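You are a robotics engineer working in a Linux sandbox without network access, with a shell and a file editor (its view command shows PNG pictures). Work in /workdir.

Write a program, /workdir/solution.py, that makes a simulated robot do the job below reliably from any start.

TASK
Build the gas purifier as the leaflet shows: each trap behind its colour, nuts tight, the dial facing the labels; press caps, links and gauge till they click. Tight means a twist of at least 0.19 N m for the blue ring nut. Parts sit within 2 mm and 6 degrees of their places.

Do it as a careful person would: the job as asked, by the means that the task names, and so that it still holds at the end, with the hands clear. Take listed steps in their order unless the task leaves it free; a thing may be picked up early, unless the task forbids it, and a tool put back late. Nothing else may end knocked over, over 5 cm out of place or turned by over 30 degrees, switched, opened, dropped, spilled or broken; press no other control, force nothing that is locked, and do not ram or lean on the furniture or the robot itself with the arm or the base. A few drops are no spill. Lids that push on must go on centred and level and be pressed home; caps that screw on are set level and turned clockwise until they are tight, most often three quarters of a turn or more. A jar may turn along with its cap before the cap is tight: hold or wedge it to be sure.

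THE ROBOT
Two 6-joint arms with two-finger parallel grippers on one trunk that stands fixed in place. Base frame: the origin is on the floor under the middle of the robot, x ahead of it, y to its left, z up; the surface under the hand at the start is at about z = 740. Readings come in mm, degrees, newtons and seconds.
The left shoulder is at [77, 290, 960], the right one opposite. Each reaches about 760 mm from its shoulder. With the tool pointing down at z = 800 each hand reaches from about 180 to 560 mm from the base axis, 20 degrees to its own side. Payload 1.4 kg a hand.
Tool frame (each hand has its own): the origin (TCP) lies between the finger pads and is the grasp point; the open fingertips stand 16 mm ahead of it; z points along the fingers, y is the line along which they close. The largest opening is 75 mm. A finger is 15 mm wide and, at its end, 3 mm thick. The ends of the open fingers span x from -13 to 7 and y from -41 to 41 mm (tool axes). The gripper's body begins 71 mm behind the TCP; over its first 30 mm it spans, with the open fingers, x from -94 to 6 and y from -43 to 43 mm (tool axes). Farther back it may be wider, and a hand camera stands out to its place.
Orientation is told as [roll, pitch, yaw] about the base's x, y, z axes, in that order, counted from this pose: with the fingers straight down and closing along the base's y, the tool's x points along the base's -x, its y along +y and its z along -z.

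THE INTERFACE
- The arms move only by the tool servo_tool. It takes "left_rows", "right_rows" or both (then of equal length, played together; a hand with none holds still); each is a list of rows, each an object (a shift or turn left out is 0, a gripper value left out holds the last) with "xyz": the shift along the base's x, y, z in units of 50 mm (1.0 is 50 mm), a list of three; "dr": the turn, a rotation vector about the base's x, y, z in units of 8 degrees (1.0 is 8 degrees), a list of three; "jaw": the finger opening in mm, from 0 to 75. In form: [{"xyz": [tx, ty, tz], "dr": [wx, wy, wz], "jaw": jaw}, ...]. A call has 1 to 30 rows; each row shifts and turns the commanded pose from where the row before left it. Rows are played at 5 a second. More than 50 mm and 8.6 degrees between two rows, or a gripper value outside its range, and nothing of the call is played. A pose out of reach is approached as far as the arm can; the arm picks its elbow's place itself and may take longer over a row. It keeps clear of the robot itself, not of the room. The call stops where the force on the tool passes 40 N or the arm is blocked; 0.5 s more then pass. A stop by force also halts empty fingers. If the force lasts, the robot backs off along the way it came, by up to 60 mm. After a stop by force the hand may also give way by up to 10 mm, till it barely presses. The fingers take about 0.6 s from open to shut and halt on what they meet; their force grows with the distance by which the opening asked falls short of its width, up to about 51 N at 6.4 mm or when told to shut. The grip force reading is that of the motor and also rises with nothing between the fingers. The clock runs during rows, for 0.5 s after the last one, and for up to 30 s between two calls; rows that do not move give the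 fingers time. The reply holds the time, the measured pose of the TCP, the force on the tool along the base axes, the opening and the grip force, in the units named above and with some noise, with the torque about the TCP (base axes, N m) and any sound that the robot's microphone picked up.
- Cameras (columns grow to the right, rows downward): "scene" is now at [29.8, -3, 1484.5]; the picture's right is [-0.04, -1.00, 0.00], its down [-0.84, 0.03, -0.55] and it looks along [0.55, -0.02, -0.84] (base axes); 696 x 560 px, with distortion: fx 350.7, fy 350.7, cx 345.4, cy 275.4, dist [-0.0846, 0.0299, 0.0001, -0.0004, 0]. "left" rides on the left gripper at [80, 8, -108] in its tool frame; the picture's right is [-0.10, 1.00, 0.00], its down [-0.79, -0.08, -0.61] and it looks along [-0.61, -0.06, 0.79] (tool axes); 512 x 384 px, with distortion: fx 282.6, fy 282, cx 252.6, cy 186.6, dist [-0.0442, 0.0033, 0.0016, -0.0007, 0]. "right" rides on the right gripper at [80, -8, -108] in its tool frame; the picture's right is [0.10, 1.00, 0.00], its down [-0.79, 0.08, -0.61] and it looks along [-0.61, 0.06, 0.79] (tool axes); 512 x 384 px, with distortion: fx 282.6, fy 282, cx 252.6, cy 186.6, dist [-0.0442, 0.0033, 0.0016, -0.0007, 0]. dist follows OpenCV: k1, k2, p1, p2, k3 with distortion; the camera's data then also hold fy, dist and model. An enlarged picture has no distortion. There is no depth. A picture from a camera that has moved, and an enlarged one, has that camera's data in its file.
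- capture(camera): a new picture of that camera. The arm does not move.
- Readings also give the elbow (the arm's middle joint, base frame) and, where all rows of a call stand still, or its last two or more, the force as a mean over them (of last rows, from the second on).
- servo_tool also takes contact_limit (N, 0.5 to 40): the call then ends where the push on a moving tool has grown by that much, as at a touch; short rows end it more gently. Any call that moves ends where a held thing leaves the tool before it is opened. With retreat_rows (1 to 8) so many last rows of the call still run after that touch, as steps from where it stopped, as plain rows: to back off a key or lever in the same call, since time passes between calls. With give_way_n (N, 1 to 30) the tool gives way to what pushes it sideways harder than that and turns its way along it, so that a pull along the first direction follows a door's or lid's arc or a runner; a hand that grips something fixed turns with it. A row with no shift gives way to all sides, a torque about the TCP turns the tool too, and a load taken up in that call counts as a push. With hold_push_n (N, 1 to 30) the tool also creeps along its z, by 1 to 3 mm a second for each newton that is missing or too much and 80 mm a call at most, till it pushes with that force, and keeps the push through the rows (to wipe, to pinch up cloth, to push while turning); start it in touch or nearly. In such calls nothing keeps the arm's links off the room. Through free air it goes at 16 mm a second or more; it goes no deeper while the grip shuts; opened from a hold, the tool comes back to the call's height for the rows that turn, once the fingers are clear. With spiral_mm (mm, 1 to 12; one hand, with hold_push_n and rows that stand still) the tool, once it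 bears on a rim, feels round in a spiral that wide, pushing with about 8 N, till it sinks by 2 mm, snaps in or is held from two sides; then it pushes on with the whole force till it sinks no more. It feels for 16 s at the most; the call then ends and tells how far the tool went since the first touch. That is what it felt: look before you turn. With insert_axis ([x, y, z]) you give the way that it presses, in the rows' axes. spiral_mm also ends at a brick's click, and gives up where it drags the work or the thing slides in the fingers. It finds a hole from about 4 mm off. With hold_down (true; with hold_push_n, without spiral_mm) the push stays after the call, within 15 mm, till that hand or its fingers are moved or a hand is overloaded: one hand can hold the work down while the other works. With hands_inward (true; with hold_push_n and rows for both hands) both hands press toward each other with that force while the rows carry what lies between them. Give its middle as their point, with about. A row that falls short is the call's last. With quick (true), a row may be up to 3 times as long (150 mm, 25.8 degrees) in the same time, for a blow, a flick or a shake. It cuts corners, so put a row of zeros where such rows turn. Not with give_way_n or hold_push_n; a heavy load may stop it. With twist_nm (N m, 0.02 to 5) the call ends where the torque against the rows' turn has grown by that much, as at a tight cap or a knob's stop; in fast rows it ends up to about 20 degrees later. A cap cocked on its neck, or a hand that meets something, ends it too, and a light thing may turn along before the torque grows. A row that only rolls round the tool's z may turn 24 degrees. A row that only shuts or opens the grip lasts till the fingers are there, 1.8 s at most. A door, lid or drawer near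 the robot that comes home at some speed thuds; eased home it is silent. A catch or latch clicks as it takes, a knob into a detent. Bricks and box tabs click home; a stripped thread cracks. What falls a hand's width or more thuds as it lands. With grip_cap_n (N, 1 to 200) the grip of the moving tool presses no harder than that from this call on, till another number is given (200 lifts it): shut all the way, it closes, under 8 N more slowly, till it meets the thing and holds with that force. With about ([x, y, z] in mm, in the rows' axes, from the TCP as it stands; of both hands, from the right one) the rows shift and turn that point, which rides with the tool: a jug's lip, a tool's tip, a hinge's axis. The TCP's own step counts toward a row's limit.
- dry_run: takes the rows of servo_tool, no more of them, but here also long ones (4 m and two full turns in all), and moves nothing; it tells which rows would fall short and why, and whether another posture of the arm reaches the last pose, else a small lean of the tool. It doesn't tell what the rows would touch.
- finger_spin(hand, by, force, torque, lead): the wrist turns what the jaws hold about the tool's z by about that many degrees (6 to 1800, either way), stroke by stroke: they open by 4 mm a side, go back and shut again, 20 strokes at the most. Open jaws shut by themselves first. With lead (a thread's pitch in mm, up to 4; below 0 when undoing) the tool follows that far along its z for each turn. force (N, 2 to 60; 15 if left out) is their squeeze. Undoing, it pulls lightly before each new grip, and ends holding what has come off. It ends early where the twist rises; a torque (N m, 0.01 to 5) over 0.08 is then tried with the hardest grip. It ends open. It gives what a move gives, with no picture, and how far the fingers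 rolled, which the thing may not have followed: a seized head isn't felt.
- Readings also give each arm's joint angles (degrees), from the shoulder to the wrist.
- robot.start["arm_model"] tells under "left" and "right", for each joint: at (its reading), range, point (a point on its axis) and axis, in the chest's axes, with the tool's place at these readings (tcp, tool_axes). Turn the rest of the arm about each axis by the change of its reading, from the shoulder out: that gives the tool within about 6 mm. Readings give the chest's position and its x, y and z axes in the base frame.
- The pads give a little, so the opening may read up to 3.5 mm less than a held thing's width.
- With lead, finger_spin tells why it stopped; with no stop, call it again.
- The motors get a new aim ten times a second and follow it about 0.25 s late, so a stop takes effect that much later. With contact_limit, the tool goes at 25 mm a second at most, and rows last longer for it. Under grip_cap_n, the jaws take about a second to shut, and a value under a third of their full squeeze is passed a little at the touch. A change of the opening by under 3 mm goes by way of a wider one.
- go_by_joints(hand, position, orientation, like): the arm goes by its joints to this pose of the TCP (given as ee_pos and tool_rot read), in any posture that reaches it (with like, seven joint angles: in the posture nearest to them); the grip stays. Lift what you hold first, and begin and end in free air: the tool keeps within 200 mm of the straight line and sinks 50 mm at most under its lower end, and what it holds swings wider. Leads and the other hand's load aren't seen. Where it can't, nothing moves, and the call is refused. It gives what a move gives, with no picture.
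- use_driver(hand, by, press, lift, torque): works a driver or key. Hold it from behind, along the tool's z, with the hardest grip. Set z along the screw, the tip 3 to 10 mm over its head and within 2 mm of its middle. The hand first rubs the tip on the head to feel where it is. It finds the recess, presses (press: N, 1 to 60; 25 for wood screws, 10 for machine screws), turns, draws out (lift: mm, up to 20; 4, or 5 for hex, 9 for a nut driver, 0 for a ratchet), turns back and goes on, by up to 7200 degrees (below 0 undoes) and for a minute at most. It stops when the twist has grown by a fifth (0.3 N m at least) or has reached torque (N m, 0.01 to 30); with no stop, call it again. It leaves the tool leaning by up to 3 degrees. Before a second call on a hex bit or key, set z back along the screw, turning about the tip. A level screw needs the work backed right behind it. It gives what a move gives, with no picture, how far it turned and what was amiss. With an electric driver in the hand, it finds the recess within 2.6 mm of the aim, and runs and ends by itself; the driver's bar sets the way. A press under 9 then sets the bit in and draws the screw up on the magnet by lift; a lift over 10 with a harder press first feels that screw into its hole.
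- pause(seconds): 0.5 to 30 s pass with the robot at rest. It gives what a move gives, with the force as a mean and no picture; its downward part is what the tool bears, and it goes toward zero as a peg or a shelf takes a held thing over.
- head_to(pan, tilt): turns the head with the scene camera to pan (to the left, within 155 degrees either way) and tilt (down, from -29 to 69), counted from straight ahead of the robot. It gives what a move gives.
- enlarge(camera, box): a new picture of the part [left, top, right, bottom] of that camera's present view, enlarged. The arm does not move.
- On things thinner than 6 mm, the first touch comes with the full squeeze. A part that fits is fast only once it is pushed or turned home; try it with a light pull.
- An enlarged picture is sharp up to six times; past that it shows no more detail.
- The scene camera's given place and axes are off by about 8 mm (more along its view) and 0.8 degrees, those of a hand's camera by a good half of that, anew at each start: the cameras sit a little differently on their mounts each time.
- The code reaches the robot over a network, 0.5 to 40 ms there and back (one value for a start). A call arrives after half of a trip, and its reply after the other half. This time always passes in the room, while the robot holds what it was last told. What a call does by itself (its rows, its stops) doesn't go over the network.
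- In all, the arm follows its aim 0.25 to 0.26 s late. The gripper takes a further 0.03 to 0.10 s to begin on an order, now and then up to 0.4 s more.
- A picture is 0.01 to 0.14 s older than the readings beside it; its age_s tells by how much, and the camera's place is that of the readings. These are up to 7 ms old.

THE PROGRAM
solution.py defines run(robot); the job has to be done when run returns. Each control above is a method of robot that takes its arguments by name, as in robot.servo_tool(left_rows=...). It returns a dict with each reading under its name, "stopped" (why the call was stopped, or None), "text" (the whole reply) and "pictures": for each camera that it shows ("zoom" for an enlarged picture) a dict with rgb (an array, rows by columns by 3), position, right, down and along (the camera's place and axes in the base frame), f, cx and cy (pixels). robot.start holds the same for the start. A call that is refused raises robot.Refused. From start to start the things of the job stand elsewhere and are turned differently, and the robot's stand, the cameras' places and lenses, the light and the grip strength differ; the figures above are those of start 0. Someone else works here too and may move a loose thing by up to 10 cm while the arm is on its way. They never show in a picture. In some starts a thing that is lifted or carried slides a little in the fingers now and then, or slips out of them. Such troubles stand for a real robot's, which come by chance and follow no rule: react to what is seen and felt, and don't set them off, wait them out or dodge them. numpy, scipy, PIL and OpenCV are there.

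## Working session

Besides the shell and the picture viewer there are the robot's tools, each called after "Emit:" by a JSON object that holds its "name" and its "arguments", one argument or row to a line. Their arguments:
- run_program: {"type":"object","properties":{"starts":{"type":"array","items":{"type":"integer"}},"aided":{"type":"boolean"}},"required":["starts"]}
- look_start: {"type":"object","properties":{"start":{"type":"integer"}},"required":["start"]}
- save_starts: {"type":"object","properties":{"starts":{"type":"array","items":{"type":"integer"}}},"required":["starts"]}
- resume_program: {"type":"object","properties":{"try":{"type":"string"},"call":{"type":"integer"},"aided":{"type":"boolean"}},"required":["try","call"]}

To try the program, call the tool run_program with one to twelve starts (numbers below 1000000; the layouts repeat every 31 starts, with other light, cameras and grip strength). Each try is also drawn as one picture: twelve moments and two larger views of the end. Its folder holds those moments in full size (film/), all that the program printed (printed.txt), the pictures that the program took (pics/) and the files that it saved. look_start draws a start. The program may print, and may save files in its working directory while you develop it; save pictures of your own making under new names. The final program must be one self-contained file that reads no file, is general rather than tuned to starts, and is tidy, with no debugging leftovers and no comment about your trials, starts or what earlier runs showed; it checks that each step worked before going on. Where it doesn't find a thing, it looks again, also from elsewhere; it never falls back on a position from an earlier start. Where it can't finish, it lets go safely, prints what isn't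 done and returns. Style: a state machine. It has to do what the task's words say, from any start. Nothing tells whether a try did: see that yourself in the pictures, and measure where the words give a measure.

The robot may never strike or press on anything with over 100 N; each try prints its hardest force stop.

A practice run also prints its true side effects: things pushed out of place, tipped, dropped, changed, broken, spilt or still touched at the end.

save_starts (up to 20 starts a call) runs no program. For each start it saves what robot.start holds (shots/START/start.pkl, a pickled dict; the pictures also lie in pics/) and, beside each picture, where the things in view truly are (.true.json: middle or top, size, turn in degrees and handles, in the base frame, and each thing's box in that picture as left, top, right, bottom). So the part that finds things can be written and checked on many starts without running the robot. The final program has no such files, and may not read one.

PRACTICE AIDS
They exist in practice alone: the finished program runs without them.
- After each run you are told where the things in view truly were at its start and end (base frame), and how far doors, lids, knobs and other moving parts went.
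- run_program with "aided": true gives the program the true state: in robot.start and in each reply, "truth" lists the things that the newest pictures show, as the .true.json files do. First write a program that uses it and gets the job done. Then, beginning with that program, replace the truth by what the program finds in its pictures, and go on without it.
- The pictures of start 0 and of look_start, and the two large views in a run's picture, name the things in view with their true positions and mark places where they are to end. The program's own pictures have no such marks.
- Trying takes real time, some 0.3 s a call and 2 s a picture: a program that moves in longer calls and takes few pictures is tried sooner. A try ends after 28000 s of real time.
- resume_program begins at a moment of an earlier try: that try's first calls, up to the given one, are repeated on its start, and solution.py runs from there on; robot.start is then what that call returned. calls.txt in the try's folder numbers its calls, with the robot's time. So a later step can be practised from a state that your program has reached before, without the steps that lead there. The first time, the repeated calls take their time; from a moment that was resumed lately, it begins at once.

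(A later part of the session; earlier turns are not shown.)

```bash
cd /workdir; cat src/70_planner.py; cat src/55_plan.py
```

```text
# ---------------------------------------------------------------- choosing what to do

HOVER, PICK_SPARE, PLACE_SPARE, RAKE = 22.0, 16.0, 10.0, 70.0
REGRASP, WOBBLY, EASY = 1.5, 1.0, 3.7


@dataclass(eq=False)
class Job:
    """A place on the plate to fill. Heights count from the seat: where the part enters, where it is caught,
    where it is let go, and from where it finds its way alone if it is well centred."""
    kind: Kind
    seat: np.ndarray
    entry: float
    caught: float
    release: float = 0.0
    drop: float = 0.0
    thing: Thing = None
    done: bool = False
    turned: float = 0.0

    @property
    def clicks(self):
        return self.kind in (CAP, LINK, GAUGE)

    def sits(self, distance, lean):
        """Whether a part that is seen so far off its seat counts as seated; a seal shows little in its socket."""
        return max(distance / 4, lean / (7 * DEG)) < (1.7 if self.kind is SEAL else 1)


def leaflet():
    """The steps of the leaflet in their order, each with its jobs."""
    def on_sockets(kinds, z, *heights):
        return [Job(kind, shift(*socket, z), *heights) for kind, socket in zip(kinds, SOCKETS)]

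    return [on_sockets([SEAL] * 3, 28, 10, 8.7, 8.7, 11.5),
            on_sockets(TRAPS, 33, 6, 3),
            on_sockets([SLEEVE] * 3, 38, 85, 80, 2),
            on_sockets([NUT] * 3, 32, 82, 76, 20),
            on_sockets([CAP] * 3, 119, 9, 5),
            [Job(LINK, shift(x, PORTS[0][1], 22), 10, 6) for x in (-42, 42)],
            [Job(GAUGE, shift(*PORTS[0], 22), 10, 6)]]


@dataclass
class Move:
    """An arm takes a thing with a grasp and brings it to a goal: its job's seat, or a free place if there is no job.

    With a stroke, it turns the thing at its goal instead, by that angle at a time; if it rakes, it does not grasp."""
    cost: float
    arm: Arm
    thing: Thing
    grasp: int
    tool: np.ndarray
    goal: np.ndarray
    job: Job
    stroke: float = 0.0
    rakes: bool = False


def cheapest(options):
    return min((option for option in options if option and option.cost < np.inf), key=lambda option: option.cost,
               default=None)


class Planner:
    def __init__(self, scene, arms):
        self.scene, self.arms = scene, arms
        self.grudges, self.shunned, self.carried = {}, [], None

    def grudge(self, kind, deed):
        """Extra costs, by arm and grasp, of what has been tried in vain."""
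        return self.grudges.setdefault((kind, deed), np.zeros((len(self.arms), len(kind.grasps))))

    def resent(self, move, deed):
        self.grudge(move.thing.kind, deed)[self.arms.index(move.arm), move.grasp] += 0.6

    def holds(self, room, kind, T, rise, spare):
        costs, tools = zip(*(room.holds(arm, kind, T, rise, spare) for arm in self.arms))
        return np.array(costs), np.array(tools)

    def seatings(self, room, job, plate):
        """The cost of fitting a part with each arm and grasp, and the part's pose at its seat."""
        up = shift(0, 0, job.release)
        costs, tools = self.holds(room, job.kind, up @ plate @ job.seat, job.entry + HOVER - job.release, PLACE_SPARE)
        marks, hovering = carry(plate, PLATE.shape.points[::12]), shift(0, 0, job.entry - job.release) @ tools
        costs += [2 * np.maximum(1 - arm.sees(T, marks) / 0.2, 0) for arm, T in zip(self.arms, hovering)]
        return costs + self.grudge(job.kind, "fit"), inverse(up) @ tools @ np.linalg.inv(job.kind.grasps)

    def lift(self, thing):
        """How far a thing has to rise to come free of all round it."""
        heights = np.arange(35, 125, 10)
        balls = np.c_[thing.corners, np.zeros(len(thing.corners))] + np.outer(heights, np.r_[EZ, 0])[:, None]
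        under = [solid for other in self.scene.fitted if norm((other.middle - thing.middle)[:2]) < 15
                 for solid in other.solids]
        return heights[np.argmax(clearance(balls, under) > 15)]

    def picks(self, thing, room=None):
        """The cost of taking a thing with each arm and grasp, and the tool's pose for it.

        The hand may stay a little high, and a narrow grasp may come askew, since it draws the thing straight."""
        if self.carried:
            costs = np.full((len(self.arms), len(thing.kind.grasps)), np.inf)
            if thing is self.carried.thing:
                costs[self.arms.index(self.carried.arm), self.carried.grasp] = 0
            return costs, np.broadcast_to(self.carried.tool, costs.shape + (4, 4))
        kind, room, rise = thing.kind, room or self.scene.room(thing), self.lift(thing) + 10
        liberties = [(np.eye(4), 0.0), (shift(0, 0, 2), 1.0)]
        for angle in () if kind.round else (-26, -13, 13, 26):
            extra = np.where(kind.widths < 25, abs(angle) / 8, np.inf)
            liberties.append((about(thing.middle, turn(angle * DEG * EZ)), extra))
        costs, tools = map(np.array, zip(*(self.holds(room, kind, motion @ thing.pose, rise, PICK_SPARE)
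                                           for motion, _ in liberties)))
        costs = np.array([cost + extra for cost, (_, extra) in zip(costs, liberties)])
        best = costs.argmin(0), *np.indices(costs.shape[1:])
        return costs[best] + self.grudge(kind, "take"), tools[best]

    def tighten(self, job, room=None, plate=None):
        """The best way to turn a nut at its seat."""
        room, plate = room or self.scene.room(job.thing), self.scene.plate.pose if plate is None else plate
        count, step, T = 72, 5 * DEG, shift(0, 0, -3) @ plate @ job.seat
        tools = np.array([shift(T[:3, 3]) @ spin(EZ, -i * step) for i in range(count)])[:, None] @ NUT.grasps
        options = []
        for arm, grudge in zip(self.arms, self.grudge(NUT, "turn")):
            worst = costs = room.costs(arm, tools, NUT.widths + PLACE_SPARE, 10) + grudge
            for length in range(1, 19):
                worst = np.maximum(worst, np.roll(costs, -length, 0))
                first, grasp = np.unravel_index(worst.argmin(), worst.shape)
                cost = worst.min() + 3 * np.log(18 / length)
                options.append(Move(cost, arm, job.thing, grasp, tools[first, grasp], T, job, length * step))
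        return cheapest(option for option in options if option.stroke > 12 * DEG)

    def free_places(self, kind, posture, solids, each):
        """Poses in which a thing can be set down with room round it, near the middle and near each arm."""
        scene, core = self.scene, carry(posture, kind.core)
        spots = grid(480, 20) + (400, 0, TABLE)
        cores = spots[:, None] + (core - core[1]) * (1, 1, 0)
        cores = cores[(scene.inside_table(cores).min(1) > kind.girth + 30) & (spots[:, 0] < 680)]
        rim = cores[:, :, None] + grid(kind.girth + 6, kind.girth + 6)
        rim = scene.floor(rim.reshape(-1, 3)).reshape(len(cores), -1)
        cores[..., 2] = rim[:, :1]
        room = clearance(np.insert(cores + 15 * EZ, 3, kind.girth, 2), solids)
        good = (np.ptp(rim, axis=1) == 0) & (room > 14)
        spots, cramped = cores[good, 1], 4 * (40 - room[good])
        poses = []
        for wish in [(400, 0), (400, 250), (400, -250), (400, 0)] * each * bool(len(spots)):
            spot = spots[np.argmin(norm(spots[:, :2] - wish, axis=1) + cramped)]
            cramped = cramped + 500 * (norm(spots - spot, axis=1) < 70)
            poses.append(shift(spot - np.r_[core[1, :2], carry(posture, kind.corners)[:, 2].min()]) @ posture)
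        return poses

    def props(self, solids):
        """Poses in which a link lies with its bow on a board's edge: no hand gets it upright from flat."""
        posture = spin(EX, LINK_PROPPED * DEG)
        posture = shift(0, 33, -carry(posture, LINK.corners)[:, 2].min()) @ posture
        edges = [board.pose @ spin(EZ, side * np.pi / 2) @ shift(0, board.solids[0][2 - side % 2] - 0.7, 0)
                 for board in self.scene.boards for side in range(4)]
        poses = [edge @ shift(along, 0, 0) @ posture for edge in edges for along in (-80, -27, 27, 80)]
        return [T for T in poses if self.scene.inside_table(T[:3, 3]) > 30
                and clearance(np.insert(carry(T, LINK.core), 3, LINK.girth, 1), solids) > 14]

    def stopovers(self, thing, rests, fence=(), each=2):
        """The costs of setting a thing down at free places with each arm and grasp, and its poses there."""
        kind, room, up = thing.kind, self.scene.room(thing), shift(0, 0, 1.5)
        solids = [*room.solids, *fence, *self.shunned]
        postures = [spin(EZ, angle * DEG) @ rest for rest in rests
                    for angle in range(0, 1 if kind.round and abs(rest[2, 2]) > 0.99 else 360, 45)]
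        poses = [T for posture in postures for T in self.free_places(kind, posture, solids, each)]
        poses = poses + (self.props(solids) if kind is LINK and len(rests) > 1 else []) or [up]
        costs, tools = map(np.array, zip(*(self.holds(room, kind, up @ T, 45, PICK_SPARE + 4) for T in poses)))
        grudge = self.grudge(kind, "put")
        costs[[Thing(kind, T).on_pins for T in poses]] += WOBBLY * np.where(kind.widths > 30, 4, 1) + 3 * grudge
        return costs + grudge, inverse(up) @ tools @ np.linalg.inv(kind.grasps)

    def move(self, thing, picks, costs, goals, job):
        """The cheapest move, given the costs and goals by place, arm and grasp."""
        total = picks[0] + costs
        place, arm, grasp = np.unravel_index(total.argmin(), total.shape)
        return Move(total.min(), self.arms[arm], thing, grasp, picks[1][arm, grasp], goals[place, arm, grasp], job)

    def fit(self, job):
        """The next move toward a job: straight to its seat, or to a place where the part is taken anew."""
        scene, options = self.scene, []
        for thing in [self.carried.thing] if self.carried else scene.loose:
            if thing.kind is job.kind:
                picks, (costs, goals) = self.picks(thing), self.seatings(scene.room(thing), job, scene.plate.pose)
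                options.append((self.move(thing, picks, 3 * costs[None], goals[None], job), picks, 3 * costs))
        best = cheapest(option[0] for option in options if not self.carried or self.carried.job)
        for rests, each in (job.kind.rests[:1], 2), (job.kind.rests, 1):
            for direct, picks, onward in sorted(options, key=lambda option: option[1][0].min()):
                if picks[0].min() + onward.min() + REGRASP + 1 < (best.cost if best else np.inf):
                    costs, goals = self.stopovers(direct.thing, rests, each=each)
                    for _ in range(4):
                        via = costs + (costs + onward).min((1, 2), keepdims=True) + REGRASP
                        onward = np.minimum(onward, via.min(0))
                    best = cheapest([best, self.move(direct.thing, picks, via, goals, None)])
            if best and best.thing.upright and not self.carried:
                break
        return best

    def aside(self, thing, fence):
        """A move that takes a thing out of fenced-off solids."""
        rests = thing.kind.rests[:1 if thing.upright else None]
        return cheapest([self.move(thing, self.picks(thing), *self.stopovers(thing, rests, fence, 1), None)])

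    def unblock(self, job):
        """A move that takes away what keeps the hands from a job's seat or from its part, or draws the part near."""
        scene = self.scene
        wanted = [thing for thing in scene.loose if thing.kind is job.kind
                  and self.picks(thing, scene.room(*scene.loose))[0].min() < np.inf]
        blocked = [thing.middle for thing in wanted]
        if self.seatings(scene.room(), job, scene.plate.pose)[0].min() == np.inf or job.thing:
            blocked, wanted = [(scene.plate.pose @ job.seat)[:3, 3]], []
        for spot in blocked:
            for thing in sorted(scene.loose, key=lambda thing: norm(thing.middle - spot) - thing.kind.radius):
                if 1 < norm(thing.middle - spot) < 170:
                    move = self.aside(thing, [drum(170, -200, 200, shift(spot))])
                    if move:
                        return move
        return cheapest(self.rake(thing, scene.room(thing), scene.room(*scene.loose), range(-150, 181, 30))
                        for thing in scene.loose if thing.kind is job.kind and self.picks(thing)[0].min() == np.inf)

    def rake(self, thing, room, fixed, bearings):
        """A move that draws a low thing past what is fixed, at one of some bearings from the way to an arm."""
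        kind, options = thing.kind, []
        for arm, bearing in product(self.arms, np.radians(bearings)) if thing.middle[2] < TABLE + 40 else ():
            way = turn(bearing * EZ) @ unit((arm.root - thing.middle) * (1, 1, 0))
            cores = carry(thing.pose, kind.core) + np.linspace(0, RAKE, 6)[:, None, None] * way
            free = clearance(np.insert(cores, 3, 0, 2), fixed.solids, kind.middle[2])
            distance = norm(thing.middle - arm.root)
            if distance < REACH and free.min() > free[0] - 3 and self.scene.inside_table(cores[-1]).min() > 40:
                options.append(self.raking(room, arm, thing, way, abs(bearing) + distance / 25))
        return cheapest(options)

    def raking(self, room, arm, thing, way, cost):
        """A move that draws a thing in a direction, with the shut fingers as far behind its middle as they get."""
        goal = shift(RAKE * way) @ thing.pose
        hands = [leaning_hand(heading(thing.middle - arm.root) + swerve * DEG, pitch * DEG, roll * DEG)
                 for pitch, roll, swerve in product((10, 25, 40, *range(50, 67, 2)), (-90, 90, 0), (0, -15, 15))]
        hands = np.array([hand @ shift(-1, 3 * np.sign(hand[2, 1]), -TIP) for hand in hands])
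        for behind in np.linspace(1.35, -0.45, 10):
            tip = thing.middle - behind * np.max((thing.middle - thing.corners) @ way) * way
            tip[2] = tip[2] + 6 if behind > 1.3 else thing.corners[:, 2].max()
            q = arm.joints_for(np.array([shift(tip + length * way) @ hands for length in np.linspace(0, RAKE, 4)]))
            free = clearance(arm.balls(q, np.zeros(len(hands))), room.floors + room.solids)
            for hand in hands[((leeway(q) > 2 * DEG) & (free > 1)).all(0)]:
                cost += min(self.picks(Thing(thing.kind, goal), room)[0].min(), 20) - 3 * behind
                return Move(cost, arm, thing, 0, shift(tip) @ hand, goal, None, rakes=True)
        return None

    def bare_room(self, *solids):
        return Room(self.scene.room().floors, [*self.scene.furniture, *solids])

    def room_ahead(self, plate, kind, seat=None):
        """The room without loose parts once the purifier on a plate is built up to a kind, but for one seat."""
        solids = Thing(PLATE, plate).solids
        for step in leaflet():
            solids += [solid for job in step if not np.array_equal(job.seat, seat)
                       for solid in Thing(job.kind, plate @ job.seat).solids]
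            if any(job.kind is kind for job in step):
                break
        return self.bare_room(*solids)

    def shut_in(self, plate, things):
        """Those of the things that a hand could take, or else rake, but for the plate at a pose and all on it."""
        scene, bare = self.scene, self.bare_room()
        built = self.bare_room(*(solid for part in [scene.plate, *scene.fitted]
                                 for solid in Thing(part.kind, plate @ inverse(scene.plate.pose) @ part.pose).solids))

        def access(thing, room):
            return 2 if self.picks(thing, room)[0].min() < np.inf else bool(self.rake(thing, room, room, [0]))

        return [thing for thing in things if (now := access(thing, built)) < 2 and now < access(thing, bare)]

    def hardship(self, plate, limit):
        """The cost of the hardest job with the plate at a pose; the count ends once it passes the limit."""
        worst = 0.0
        for job in reversed(sum(leaflet(), [])):
            if job.kind in (NUT, LINK, GAUGE) and worst < limit:
                room = self.room_ahead(plate, job.kind, job.seat)
                worst = max(worst, (1.6 if job.clicks else 1) * self.seatings(room, job, plate)[0].min())
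                if job.kind is NUT:
                    strokes = self.tighten(job, room, plate)
                    worst = max(worst, strokes.cost / 2 if strokes else np.inf)
        return worst

    def plate_goal(self):
        """The nearest pose to which the plate can slide so that every job is in easy reach; None if it may stay."""
        scene, plate = self.scene, self.scene.plate
        shut_in = self.shut_in(plate.pose, scene.loose)
        least, goal = np.inf if shut_in else self.hardship(plate.pose, 99), None
        rim = np.vstack([np.linspace(a, b, 12) for a, b in pairwise(rectangle(0, 0, 135, 68, 4)[[0, 1, 2, 3, 0]])]
                        + [rectangle(0, -30, 151, 7, 12)])
        fixed, ways = scene.furniture + [board.solids[0] for board in scene.boards], []
        for step in grid(150, 30) if least > 1.2 * EASY else ():
            for angle in np.radians([0, -15, 15, -30, 30]) if step[0] <= 0 else ():
                end = screw(np.r_[step, 0, 0, angle], plate.middle) @ plate.pose
                balls = np.insert(carry_all(self.slide(end)[1:], rim).reshape(-1, 3), 3, 0, 1)
                if (abs(angle) * 170 < norm(step) and clearance(balls, fixed) > 4
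                        and scene.inside_table(carry(end, rim)).min() > 10):
                    crowd = sum(clearance(balls, thing.solids) < 20 for thing in scene.loose)
                    ways.append((norm(step) + 150 * abs(angle) + 40 * crowd, end))
        for _, end in sorted(ways, key=lambda way: way[0]):
            if least > EASY and not self.shut_in(end, shut_in) and self.haul(end):
                hardship = self.hardship(end, min(least, 99))
                if hardship < least - 0.2:
                    least, goal = hardship, end
        return goal

    def slide(self, goal):
        """The plate's poses on its way to a goal."""
        plate = self.scene.plate
        step = screw_of(goal @ inverse(plate.pose), plate.middle)
        return np.array([screw(share * step, plate.middle) @ plate.pose for share in np.linspace(0, 1, 6)])

    def haul(self, goal):
        """The move that slides the plate to a goal by its middle socket, or by the nut on that."""
        scene, plate = self.scene, self.scene.plate
        handle = Thing(SOCKET, plate.pose @ shift(*SOCKETS[1], 0))
        for thing in scene.fitted:
            if thing.kind is NUT and norm(thing.middle - handle.middle) < 30:
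                handle = Thing(FITTED_NUT, thing.pose)
        on_plate = Room(plate.solids[:1], sum((thing.solids for thing in scene.fitted), plate.solids[1:]))
        room, kind = scene.room(plate, *scene.fitted), handle.kind
        tools, options = handle.pose @ kind.turns[:, None] @ kind.grasps, []
        for arm in self.arms:
            costs = on_plate.costs(arm, tools, kind.widths + (PLACE_SPARE if scene.fitted else PICK_SPARE), 45)
            able = costs < np.inf
            costs[able] += np.max([room.costs(arm, T @ inverse(plate.pose) @ tools[able], WIDEST, 45)
                                   for T in self.slide(goal)], 0)
            best = np.unravel_index(costs.argmin(), costs.shape)
            options.append(Move(costs[best], arm, handle, best[1], tools[best], goal, None))
        return cheapest(options)

    def drag(self, goal):
        """The next move toward sliding the plate: first what is in its way is taken aside."""
        fence = [slab(175, 95, 0, 150, T) for T in self.slide(goal)]
        for thing in sorted(self.scene.loose, key=lambda thing: norm(thing.middle - self.scene.plate.middle)):
            move = clearance(np.insert(thing.corners, 3, 0, 1), fence) < 0 and self.aside(thing, fence)
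            if move:
                return move
        return self.haul(goal)

    def fetch_early(self):
        """A move that brings out a part which the purifier would later stand in the way of."""
        scene = self.scene
        for thing in scene.loose:
            later = self.picks(thing, self.room_ahead(scene.plate.pose, thing.kind))[0].min()
            if later > 5 and later > self.picks(thing)[0].min() + 1:
                move = self.aside(thing, [slab(175, 105, 0, 150, scene.plate.pose)])
                if move:
                    return move
        return None


# ---------------------------------------------------------------- keeping clear

def clearance(balls, solids, enough=40.0):
    """The least distance between each set of balls (x, y, z, radius) and the solids."""
    flat = balls.reshape(-1, 4).astype(np.float32)
    least = np.full(len(flat), enough, np.float32)
    low, high = flat[:, :3] - flat[:, 3:] - enough, flat[:, :3] + flat[:, 3:] + enough
    all_low, all_high = low.min(0, initial=np.inf), high.max(0, initial=-np.inf)
    for T, half_x, half_y, rounding, half_z in solids:
        span = np.abs(T[:3, :3]) @ (half_x + rounding, half_y + rounding, half_z)
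        first, last = T[:3, 3] - span, T[:3, 3] + span
        if (first > all_high).any() or (last < all_low).any():
            continue
        near = np.flatnonzero((low[:, 2] < last[2]) & (low[:, 0] < last[0]) & (high[:, 0] > first[0])
                              & (low[:, 1] < last[1]) & (high[:, 1] > first[1]))
        x, y, z = (np.abs(carry(inverse(T), flat[near, :3])) - (half_x, half_y, half_z)).T
        gap = off_corner(off_corner(x, y) - rounding, z)
        least[near] = np.minimum(least[near], gap - flat[near, 3])
    return least.reshape(balls.shape[:-1]).min(-1, initial=enough)


class Room:
    """What a hand has to keep clear of: floors, which it may come close to, and all other solids."""

    def __init__(self, floors, solids):
        self.floors, self.solids = floors, solids

    def costs(self, arm, tools, gaps, rise):
        """How awkward each tool pose is, with the way straight up from it; infinite where it can't be taken."""
        levels = np.linspace(0, rise, 2 + int(rise / 60))
        q = arm.joints_for(np.array([shift(0, 0, level) @ tools for level in levels]))
        slack = leeway(q).min(0)
        costs = np.full(slack.shape, np.inf)
        able = (slack > 2 * DEG) & (np.abs(tools[..., 2, 1]) < 0.6)
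        q, slack, tools = q[:, able], slack[able], tools[able]
        balls = arm.balls(q, np.broadcast_to(gaps, able.shape)[able])
        above, beside = clearance(balls[0], self.floors, 2), clearance(balls, self.solids, 14).min(0)
        costs[able] = (np.where((above > -1) & (beside > 0.5), 0, np.inf) + 3 * (1 - beside / 14) ** 2
                       + (np.arccos(np.clip(-tools[:, 2, 2], -1, 1)) / (40 * DEG)) ** 2
                       + 2 * np.maximum(1 - slack / (14 * DEG), 0) ** 2 + 3 * tools[:, 2, 1] ** 2
                       + 0.3 * q[0, :, 4] ** 2 + 0.1 * q[0, :, 5] ** 2)
        return costs

    def holds(self, arm, kind, T, rise, spare):
        """For each grasp, the least cost of holding a thing at a pose, and the tool's pose for it."""
        tools = T @ kind.turns[:, None] @ kind.grasps
        costs = self.costs(arm, tools, np.minimum(kind.widths + spare, WIDEST), rise) + kind.costs
        able = costs < np.inf
        shares = np.linspace(0.25, 0.85, 7)[:, None]
        sight = np.hstack([carry_all(tools[able], shares * HAND_EYE) + shares * z * EZ for z in (10, 45)])
        costs[able] += 6 * (clearance(np.insert(sight, 3, 0, 2), self.solids, 10) < 5)
        best = costs.argmin(0), np.arange(costs.shape[1])
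        return costs[best], tools[best]
```

```bash
cd /workdir; cat src/50_things.py
```

```text
# ---------------------------------------------------------------- the things of the job

SOCKETS = [(x, 26.0) for x in (-84.0, 0.0, 84.0)]
PORTS = [(x, -30.0) for x in (-108.0, -59.0, -25.0, 25.0, 59.0)]
KNOB = (108.0, -30.0)
HOLDERS = [(87.6, y) for y in (83.2, 49.2, 9.3, -24.7, -80.2)]
POSTS = [(-71.5, y) for y in (-76.0, 0.0, 76.0)]
DIAL, HAND_EYE = 41.8 * EZ, np.array([80.0, 0, -108])
PLATE_TOP, RIM, BOARD_TOP, SEAL_POST = 20.0, 35.0, 8.0, 15.0
LINK_LYING, LINK_PROPPED = 101.5, 78.0


def drum(radius, z0, z1, at=np.eye(4)):
    """A solid to keep clear of: its pose, the half sides of its core, its rounding and its half height."""
    return at @ shift(0, 0, (z0 + z1) / 2), 0.0, 0.0, radius, (z1 - z0) / 2


def slab(half_x, half_y, z0, z1, at=np.eye(4)):
    return at @ shift(0, 0, (z0 + z1) / 2), half_x, half_y, 0.0, (z1 - z0) / 2


def pinch(point, pad, pitch, closing=np.eye(4)):
    """The tool's pose on a thing: the pad's point lies on its point, and the hand leans about the closing line."""
    return shift(point) @ closing @ leaning_hand(0, pitch) @ shift(-np.asarray(pad, float))


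class Kind:
    """A kind of thing: how it looks and may rest, the room it takes, and its grasps (pose, width, cost)."""

    def __init__(self, name, colour, shape, solids, grasps=(), symmetry=36, rests=()):
        self.name, self.colour, self.shape, self.solids = name, colour, shape, solids
        self.grasps, self.widths, self.costs = (np.array([grasp[i] for grasp in grasps]) for i in range(3))
        self.turns = np.array([spin(EZ, 2 * np.pi * i / symmetry) for i in range(symmetry)])
        self.round = symmetry > 2
        self.rests = [np.eye(4)] + [spin(axis, angle * DEG) for axis, angle in rests]
        rolls = [spin(EZ, angle * DEG) for angle in range(360)] if self.round else self.turns
        self.ups = np.array([(rest @ roll)[2, :3] for rest in self.rests for roll in rolls])
        skin = np.vstack([shape.outline(1e4 * axis)[0] for axis in np.eye(3)])
        self.corners = skin[ConvexHull(skin, qhull_options="QJ").vertices]
        self.middle = self.corners[:, 2].max() / 2 * EZ
        self.radius = norm(self.corners - self.middle, axis=1).max()
        self.girth = norm(self.corners[:, :2], axis=1).max()
        self.core = np.outer((0.4, 1, 1.6), self.middle)

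    def postures(self, step):
        """The ways it may rest on a level floor, turned in steps of about so many mm at its ends."""
        found = []
        for rest in self.rests:
            span = 2 * np.pi / (len(self.turns) if abs(rest[2, 2]) > 0.99 else 1)
            count = 1 if span < 1 else int(span * self.radius / step) + 1
            found += [spin(EZ, span * i / count) @ rest for i in range(count)]
        return found

    def tilts(self):
        """Turns about its middle by up to 26 degrees, in steps of a few mm at its ends."""
        step = (4.3 if self.round else 5.2) / self.radius
        ticks = step * np.arange(-6, 7)
        vectors = np.stack(np.meshgrid(ticks, ticks, [0.0] if self.round else ticks), -1).reshape(-1, 3)
        return [about(self.middle, turn(vector)) for vector in vectors if norm(vector) < 26 * DEG]

    def attitudes(self):
        """All the ways it can be turned about its middle, in steps of some mm at its ends."""
        step = (5 if self.round else 8.5) / self.radius
        count = int(4 * np.pi / step ** 2)
        ups = [turn(2.4 * i * EZ) @ turn(np.arccos(1 - (2 * i + 1) / count) * EY) for i in range(count)]
        return [about(self.middle, up @ turn(roll * EZ)) for up in ups
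                for roll in np.arange(0, 2 * np.pi / len(self.turns), 7 if self.round else step)]


class Thing:
    def __init__(self, kind, T, merit=0.0):
        self.kind, self.pose, self.merit, self.examined = kind, T, merit, False

    @property
    def upright(self):
        return tilt(self.pose) < 3 * DEG

    @property
    def on_pins(self):
        return self.upright and self.kind in (LINK, GAUGE)

    @property
    def righting(self):
        """The turn that would bring it to its nearest rest on a level floor."""
        return swing(self.pose[:3, :3] @ self.kind.ups[(self.kind.ups @ self.pose[2, :3]).argmax()], EZ)

    @property
    def lean(self):
        return norm(turn_of(self.righting))

    @property
    def likelihood(self):
        """Things mostly stand upright, less often lie, and seldom lean far."""
        return (1.0 if self.pose[2, 2] > 0.9 else 0.87) - 0.06 * (self.lean > 3 * DEG) - 0.3 * self.lean ** 2

    @property
    def reversed(self):
        """Its pose when it is turned end for end, or back to front."""
        return self.pose @ about(self.kind.middle, turn(np.pi * (EY if self.kind.round else EZ)))

    @property
    def body(self):
        return self.kind.shape, self.pose

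    @property
    def solids(self):
        return [(self.pose @ at, *size) for at, *size in self.kind.solids]

    @property
    def middle(self):
        return carry(self.pose, self.kind.middle)

    @property
    def corners(self):
        return carry(self.pose, self.kind.corners)


PITCHES = np.radians([-135, -112, -90, -70, -58, -48, -38, -28, -15,
                      0, 8, 16, 24, 31, 38, 44, 48.5, 54, 62, 72, 90, 110, 132])


def rim_grasps(width, middle, rise, depths):
    """Grasps across a flat round thing, nearer to the face that the hand comes from; a flat hand reaches deeper."""
    grasps = []
    for pitch in PITCHES:
        pad = 1 + 3 * np.sin(2 * pitch), 0, np.interp(abs(np.sin(pitch)), (0.68, 0.8), depths)
        grasps.append((pinch((middle + rise * np.sign(np.cos(pitch).round(3))) * EZ, pad, pitch), width, 0.0))
    return grasps


def tube_grasps(width):
    """Grasps across a tube; dearer where the hand's camera would look right along it."""
    places = [(45 + 28 * np.cos(pitch), pitch, 2.0 * (abs(pitch + 38 * DEG) < 5 * DEG)) for pitch in PITCHES]
    places += [(79, pitch * DEG, 1.0) for pitch in (62, 70, 74)]
    return [(pinch(z * EZ, (-1, 0, 3 + 5 * abs(np.sin(pitch))), pitch), width, cost) for z, pitch, cost in places]


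def tip_grasps(width, lowest):
    """Grasps with the very ends of the fingers, which come down to a height on the thing."""
    grasps = []
    for pitch in PITCHES[np.abs(PITCHES) < 55 * DEG]:
        T = pinch((0, 0, 0), (1 + 3.5 * np.sin(pitch), 0, 13), pitch)
        ends = carry(T, [(7, 0, TIP), (-4, 0, TIP)])
        grasps.append((shift(0, 0, lowest - ends[:, 2].min()) @ T, width, 0.5 * (pitch < 0)))
    return grasps


def plate_kind():
    shape = Shape()
    shape.loop(rectangle(0, 0, 133.5, 66.6, PLATE_TOP), 8)
    shape.hull(block((-133.5, -66.6, 0), (133.5, 66.6, PLATE_TOP)))
    for x, y in SOCKETS:
        shape.turned([(21.65, RIM), (18.85, RIM), (21.65, PLATE_TOP), (18.8, 27.8), (3.4, 37.8)],
                     [(21.65, PLATE_TOP, RIM), (4, 28, 37)],
                     [(21.55, 18.9, 27, RIM), (21.55, 0, PLATE_TOP, 27.8), (4, 0, 27.8, 37)], shift(x, y, 0))
        shape.loop(rectangle(x, -56, 32, 6.9, PLATE_TOP), 4)
    for x, y in PORTS:
        shape.turned([(7.1, 32), (4.4, 32), (7.1, PLATE_TOP)], [(7.1, PLATE_TOP, 32)], [(7.1, 0, PLATE_TOP, 32)],
                     shift(x, y, 0))
    shape.turned([(13, 44.4)], [], [(13.5, 0, 32, 43.9), (9, 0, PLATE_TOP, 32)], shift(*KNOB, 0))
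    shape.paint("red", [(8, 44.4)], shift(*KNOB, 0))
    for corner in rectangle(0, 0, 124.9, 58, 0):
        shape.ring(3, PLATE_TOP, shift(corner))
    solids = [slab(135, 68, 0, PLATE_TOP), slab(151, 9, 0, 19, shift(0, -30, 0)), drum(17, 20, 49, shift(*KNOB, 0))]
    solids += [drum(7, 20, 32, shift(*port, 0)) for port in PORTS]
    solids += [drum(21.6, 20, RIM, shift(*socket, 0)) for socket in SOCKETS]
    return Kind("plate", "red", shape, solids, symmetry=1)


def board_kind(posts, holders):
    shape = Shape().paint("light", [(60, BOARD_TOP), (105, BOARD_TOP)])
    for corners in rectangle(0, 0, 124.3, 114.3, BOARD_TOP), rectangle(0, 0, 124.3, 114.3, 0):
        shape.loop(corners, 7)
    shape.loop(rectangle(-116.6, 0, 5.8, 45, BOARD_TOP), 4)
    shape.hull(block((-124.3, -114.3, 0), (124.3, 114.3, BOARD_TOP)))
    for x, y in holders:
        shape.turned([(7, 20), (3.5, 20), (7, BOARD_TOP)], [(7, BOARD_TOP, 20)], [(7, 0, BOARD_TOP, 20)],
                     shift(x, y, 0))
    return Kind("board", "light", shape, [slab(125, 115, 0, BOARD_TOP)]
                + [drum(10, BOARD_TOP, SEAL_POST, shift(x, y, 0)) for x, y in posts]
                + [drum(7, BOARD_TOP, 20, shift(x, y, 0)) for x, y in holders], symmetry=1)


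def add_fitting(shape, at, across, top):
    """A pin below a hexagon."""
    shape.turned([(2.7, 0)], [(3, 1, 10)], [(3, 0, 0.8, 10), (2.7, 0, 0, 1)], at)
    a = np.radians(np.arange(30, 390, 60))
    low, high = (carry(at, np.c_[across * np.cos(a), across * np.sin(a), z + 0 * a]) for z in (10, top))
    shape.loop(low, 2)
    shape.loop(high, 2)
    shape.hull(np.vstack([low, high]))
    for p, q in zip(low, high):
        shape.line(p, q, 1.7)


def link_kind():
    shape = Shape()
    a = np.radians(np.arange(0, 91, 15))
    for side in (-1, 1):
        add_fitting(shape, shift(17 * side, 0, 0), 6.45, 20.8)
        way = np.vstack([(17, 0, 20.8), np.c_[8 + 9 * np.cos(a), 0 * a, 28 + 9 * np.sin(a)], (0, 0, 37)]) * (side, 1, 1)
        for p, q in zip(way, way[1:]):
            shape.flank(p, q, 3.07, 1.2)
            shape.tube(p, q, 2.95)
            shape.paint("copper", [(2.9, 0)], pose(swing(EZ, q - p), (p + q) / 2))
    grasps = [(pinch((x, 0, 18), (1 - 2.5 * np.sin(2 * pitch), 0, 12.5), pitch, spin(EZ, np.pi / 2)), width, cost)
              for x, width, cost in ((0, 45, 0.3), (-17, 11, 3), (17, 11, 3))
              for pitch in PITCHES if cost < 1 or abs(pitch) > 40 * DEG]
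    lying = spin(EX, LINK_LYING * DEG)
    grasps += [(pinch((0, 0, 37), (1 + 3 * np.sin(pitch), 0, 14.5), pitch, lying @ spin(EZ, half)), 6, 2)
               for pitch in PITCHES[np.abs(PITCHES) < 50 * DEG] for half in (0, np.pi)]
    grasps += [(pinch((0, 0, 37), (0.5, 0, 11), pitch, spin(EX, lean)), 6, 0.3 * pitch ** 2)
               for pitch in np.radians([-30, -15, 0, 15, 30, 45, 54, 60]) for lean in np.radians(range(-30, 31, 10))]
    return Kind("link", "copper", shape, [slab(22.6, 6.4, 0, 21), slab(20, 3, 21, 40)], grasps, 2, [(EX, LINK_LYING)])


def gauge_kind():
    shape = Shape()
    add_fitting(shape, np.eye(4), 7.45, 23)
    case, needle = shift(DIAL) @ spin(EX, np.pi / 2), shift(DIAL - 12.2 * EY) @ spin(EY, 46 * DEG)
    shape.turned([(18.4, -10.9), (19.8, -9.4), (20.05, 8.1), (20, 11.9), (17.65, 12)], [(19.8, -9.4, 8)],
                 [(18.4, 0, -10.9, 8), (19.75, 0, -9.3, 11.9)], case)
    for side in (-0.4, 0.4):
        shape.line(*carry(needle, [(side, 0, 1), (side, 0, -14)]), 1.2)
    shape.paint("black", [(12, -10.9), (19.8, -4)], case).paint("pale", [(9, 12), (13, 12)], case)
    shape.paint("copper", [(7, 14)])
    ways = [(np.eye(4), 23, 6, 0)]
    ways += [(spin(EY, lean * DEG) @ spin(EZ, np.pi / 2), 40, 0, 0.2 + abs(lean) / 25) for lean in range(-30, 31, 15)]
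    grasps = []
    for (closing, width, rise, cost), half, pitch in product(ways, (0, np.pi), PITCHES):
        T = pinch(DIAL + rise * np.cos(pitch) * EZ, (0, 0, 9), pitch, spin(EZ, half) @ closing)
        blind = shape.hides(shape.points[shape.points[:, 2] < 1], carry(T, HAND_EYE)).all()
        grasps.append((T, width, cost + blind * (0.4 if rise else 1.2)))
    return Kind("gauge", "black", shape, [drum(7.4, 0, 24), drum(20, -11, 12, case)], grasps, 1,
                [(EX, -90), (EY, 65), (EY, -65), (EX, 90)])


def trap_kind(colour):
    shape = Shape().turned([(4.3, 0), (18, 0), (18, 3), (15, 3), (14.75, 7.3), (14.95, 82.1), (14.95, 87.9), (13, 90)],
                           [(14.7, 8, 82), (14.95, 82, 88)],
                           [(18, 0, 0, 3), (14.7, 0, 0, 88), (14.95, 0, 82.1, 87.9), (13, 0, 80, 90)])
    shape.paint(colour, [(14.7, z) for z in (20, 35, 50, 65)]).paint("pale", [(8, 90), (17, 3)])
    return Kind(f"{colour} trap", colour, shape, [drum(18, 0, 3), drum(15, 0, 90)], tube_grasps(30),
                rests=[(EY, 92), (EY, 180)])


def sleeve_kind():
    shape = Shape(clear=True).turned([(20.35, 0.1), (20.35, 2.4), (17.4, 89.8), (15.55, 89.8), (15.55, 0)], [], [])
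    shape.paint("clear", [(9, z) for z in (6, 25, 45, 65, 84)]).flank(4 * EZ, 90 * EZ, 17.66, 1.1)
    return Kind("sleeve", "clear", shape, [drum(20.5, 0, 3), drum(18, 0, 90)], tube_grasps(36),
                rests=[(EY, 92), (EY, 180)])


def seal_kind():
    shape = Shape().turned([(18, 4.2), (18, 0.8), (5.3, 5), (4.5, 4.2), (4.5, 0.8)], [(18, 0.8, 4.2)],
                           [(18, 4.5, 0.8, 4.2), (17.2, 5.3, 0, 5)])
    return Kind("seal", "red", shape.paint("red", [(9, 5), (14, 5)]), [drum(18, 0, 5)], tip_grasps(36, 2.1),
                rests=[(EY, 90)])


def nut_kind():
    shape = Shape().turned([(28.2, 0.5), (28.2, 16.4), (27.05, 18), (18.5, 18), (18.5, 14), (22.5, 0)],
                           [(28.25, 1, 16)], [(28.1, 22.5, 0, 16.4), (27, 18.5, 14, 18)])
    return Kind("nut", "blue", shape.paint("blue", [(23, 18), (25.5, 0), (28.1, 9)]), [drum(28.3, 0, 18)],
                rim_grasps(56, 9, 3, (11, 8)), rests=[(EY, 90), (EY, 180)])


def cap_kind():
    shape = Shape().turned([(21.4, 0.2), (21.4, 11.4), (20, 13), (18.2, 0)], [(21.33, 1, 11)],
                           [(21.4, 18.2, 0, 11.4), (20, 0, 9, 13)])
    return Kind("cap", "black", shape.paint("black", [(8, 13), (16, 13), (21.4, 6), (8, 9)]), [drum(21.5, 0, 13)],
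                rim_grasps(43, 6.5, 1.5, (12, 12)), rests=[(EY, 90), (EY, 180)])


PLATE, SEAL, SLEEVE, NUT, CAP = plate_kind(), seal_kind(), sleeve_kind(), nut_kind(), cap_kind()
LINK, GAUGE = link_kind(), gauge_kind()
TRAPS = [trap_kind(colour) for colour in ("orange", "green", "black")]
BOARDS = board_kind(POSTS, []), board_kind([], HOLDERS)
SOCKET = Kind("socket", "grey", Shape().turned([(21.6, 20), (21.6, RIM)], [], []), [drum(21.6, 20, RIM)],
              tip_grasps(43, 24))
FITTED_NUT = nut_kind()
HANDLES = SOCKET, FITTED_NUT
```

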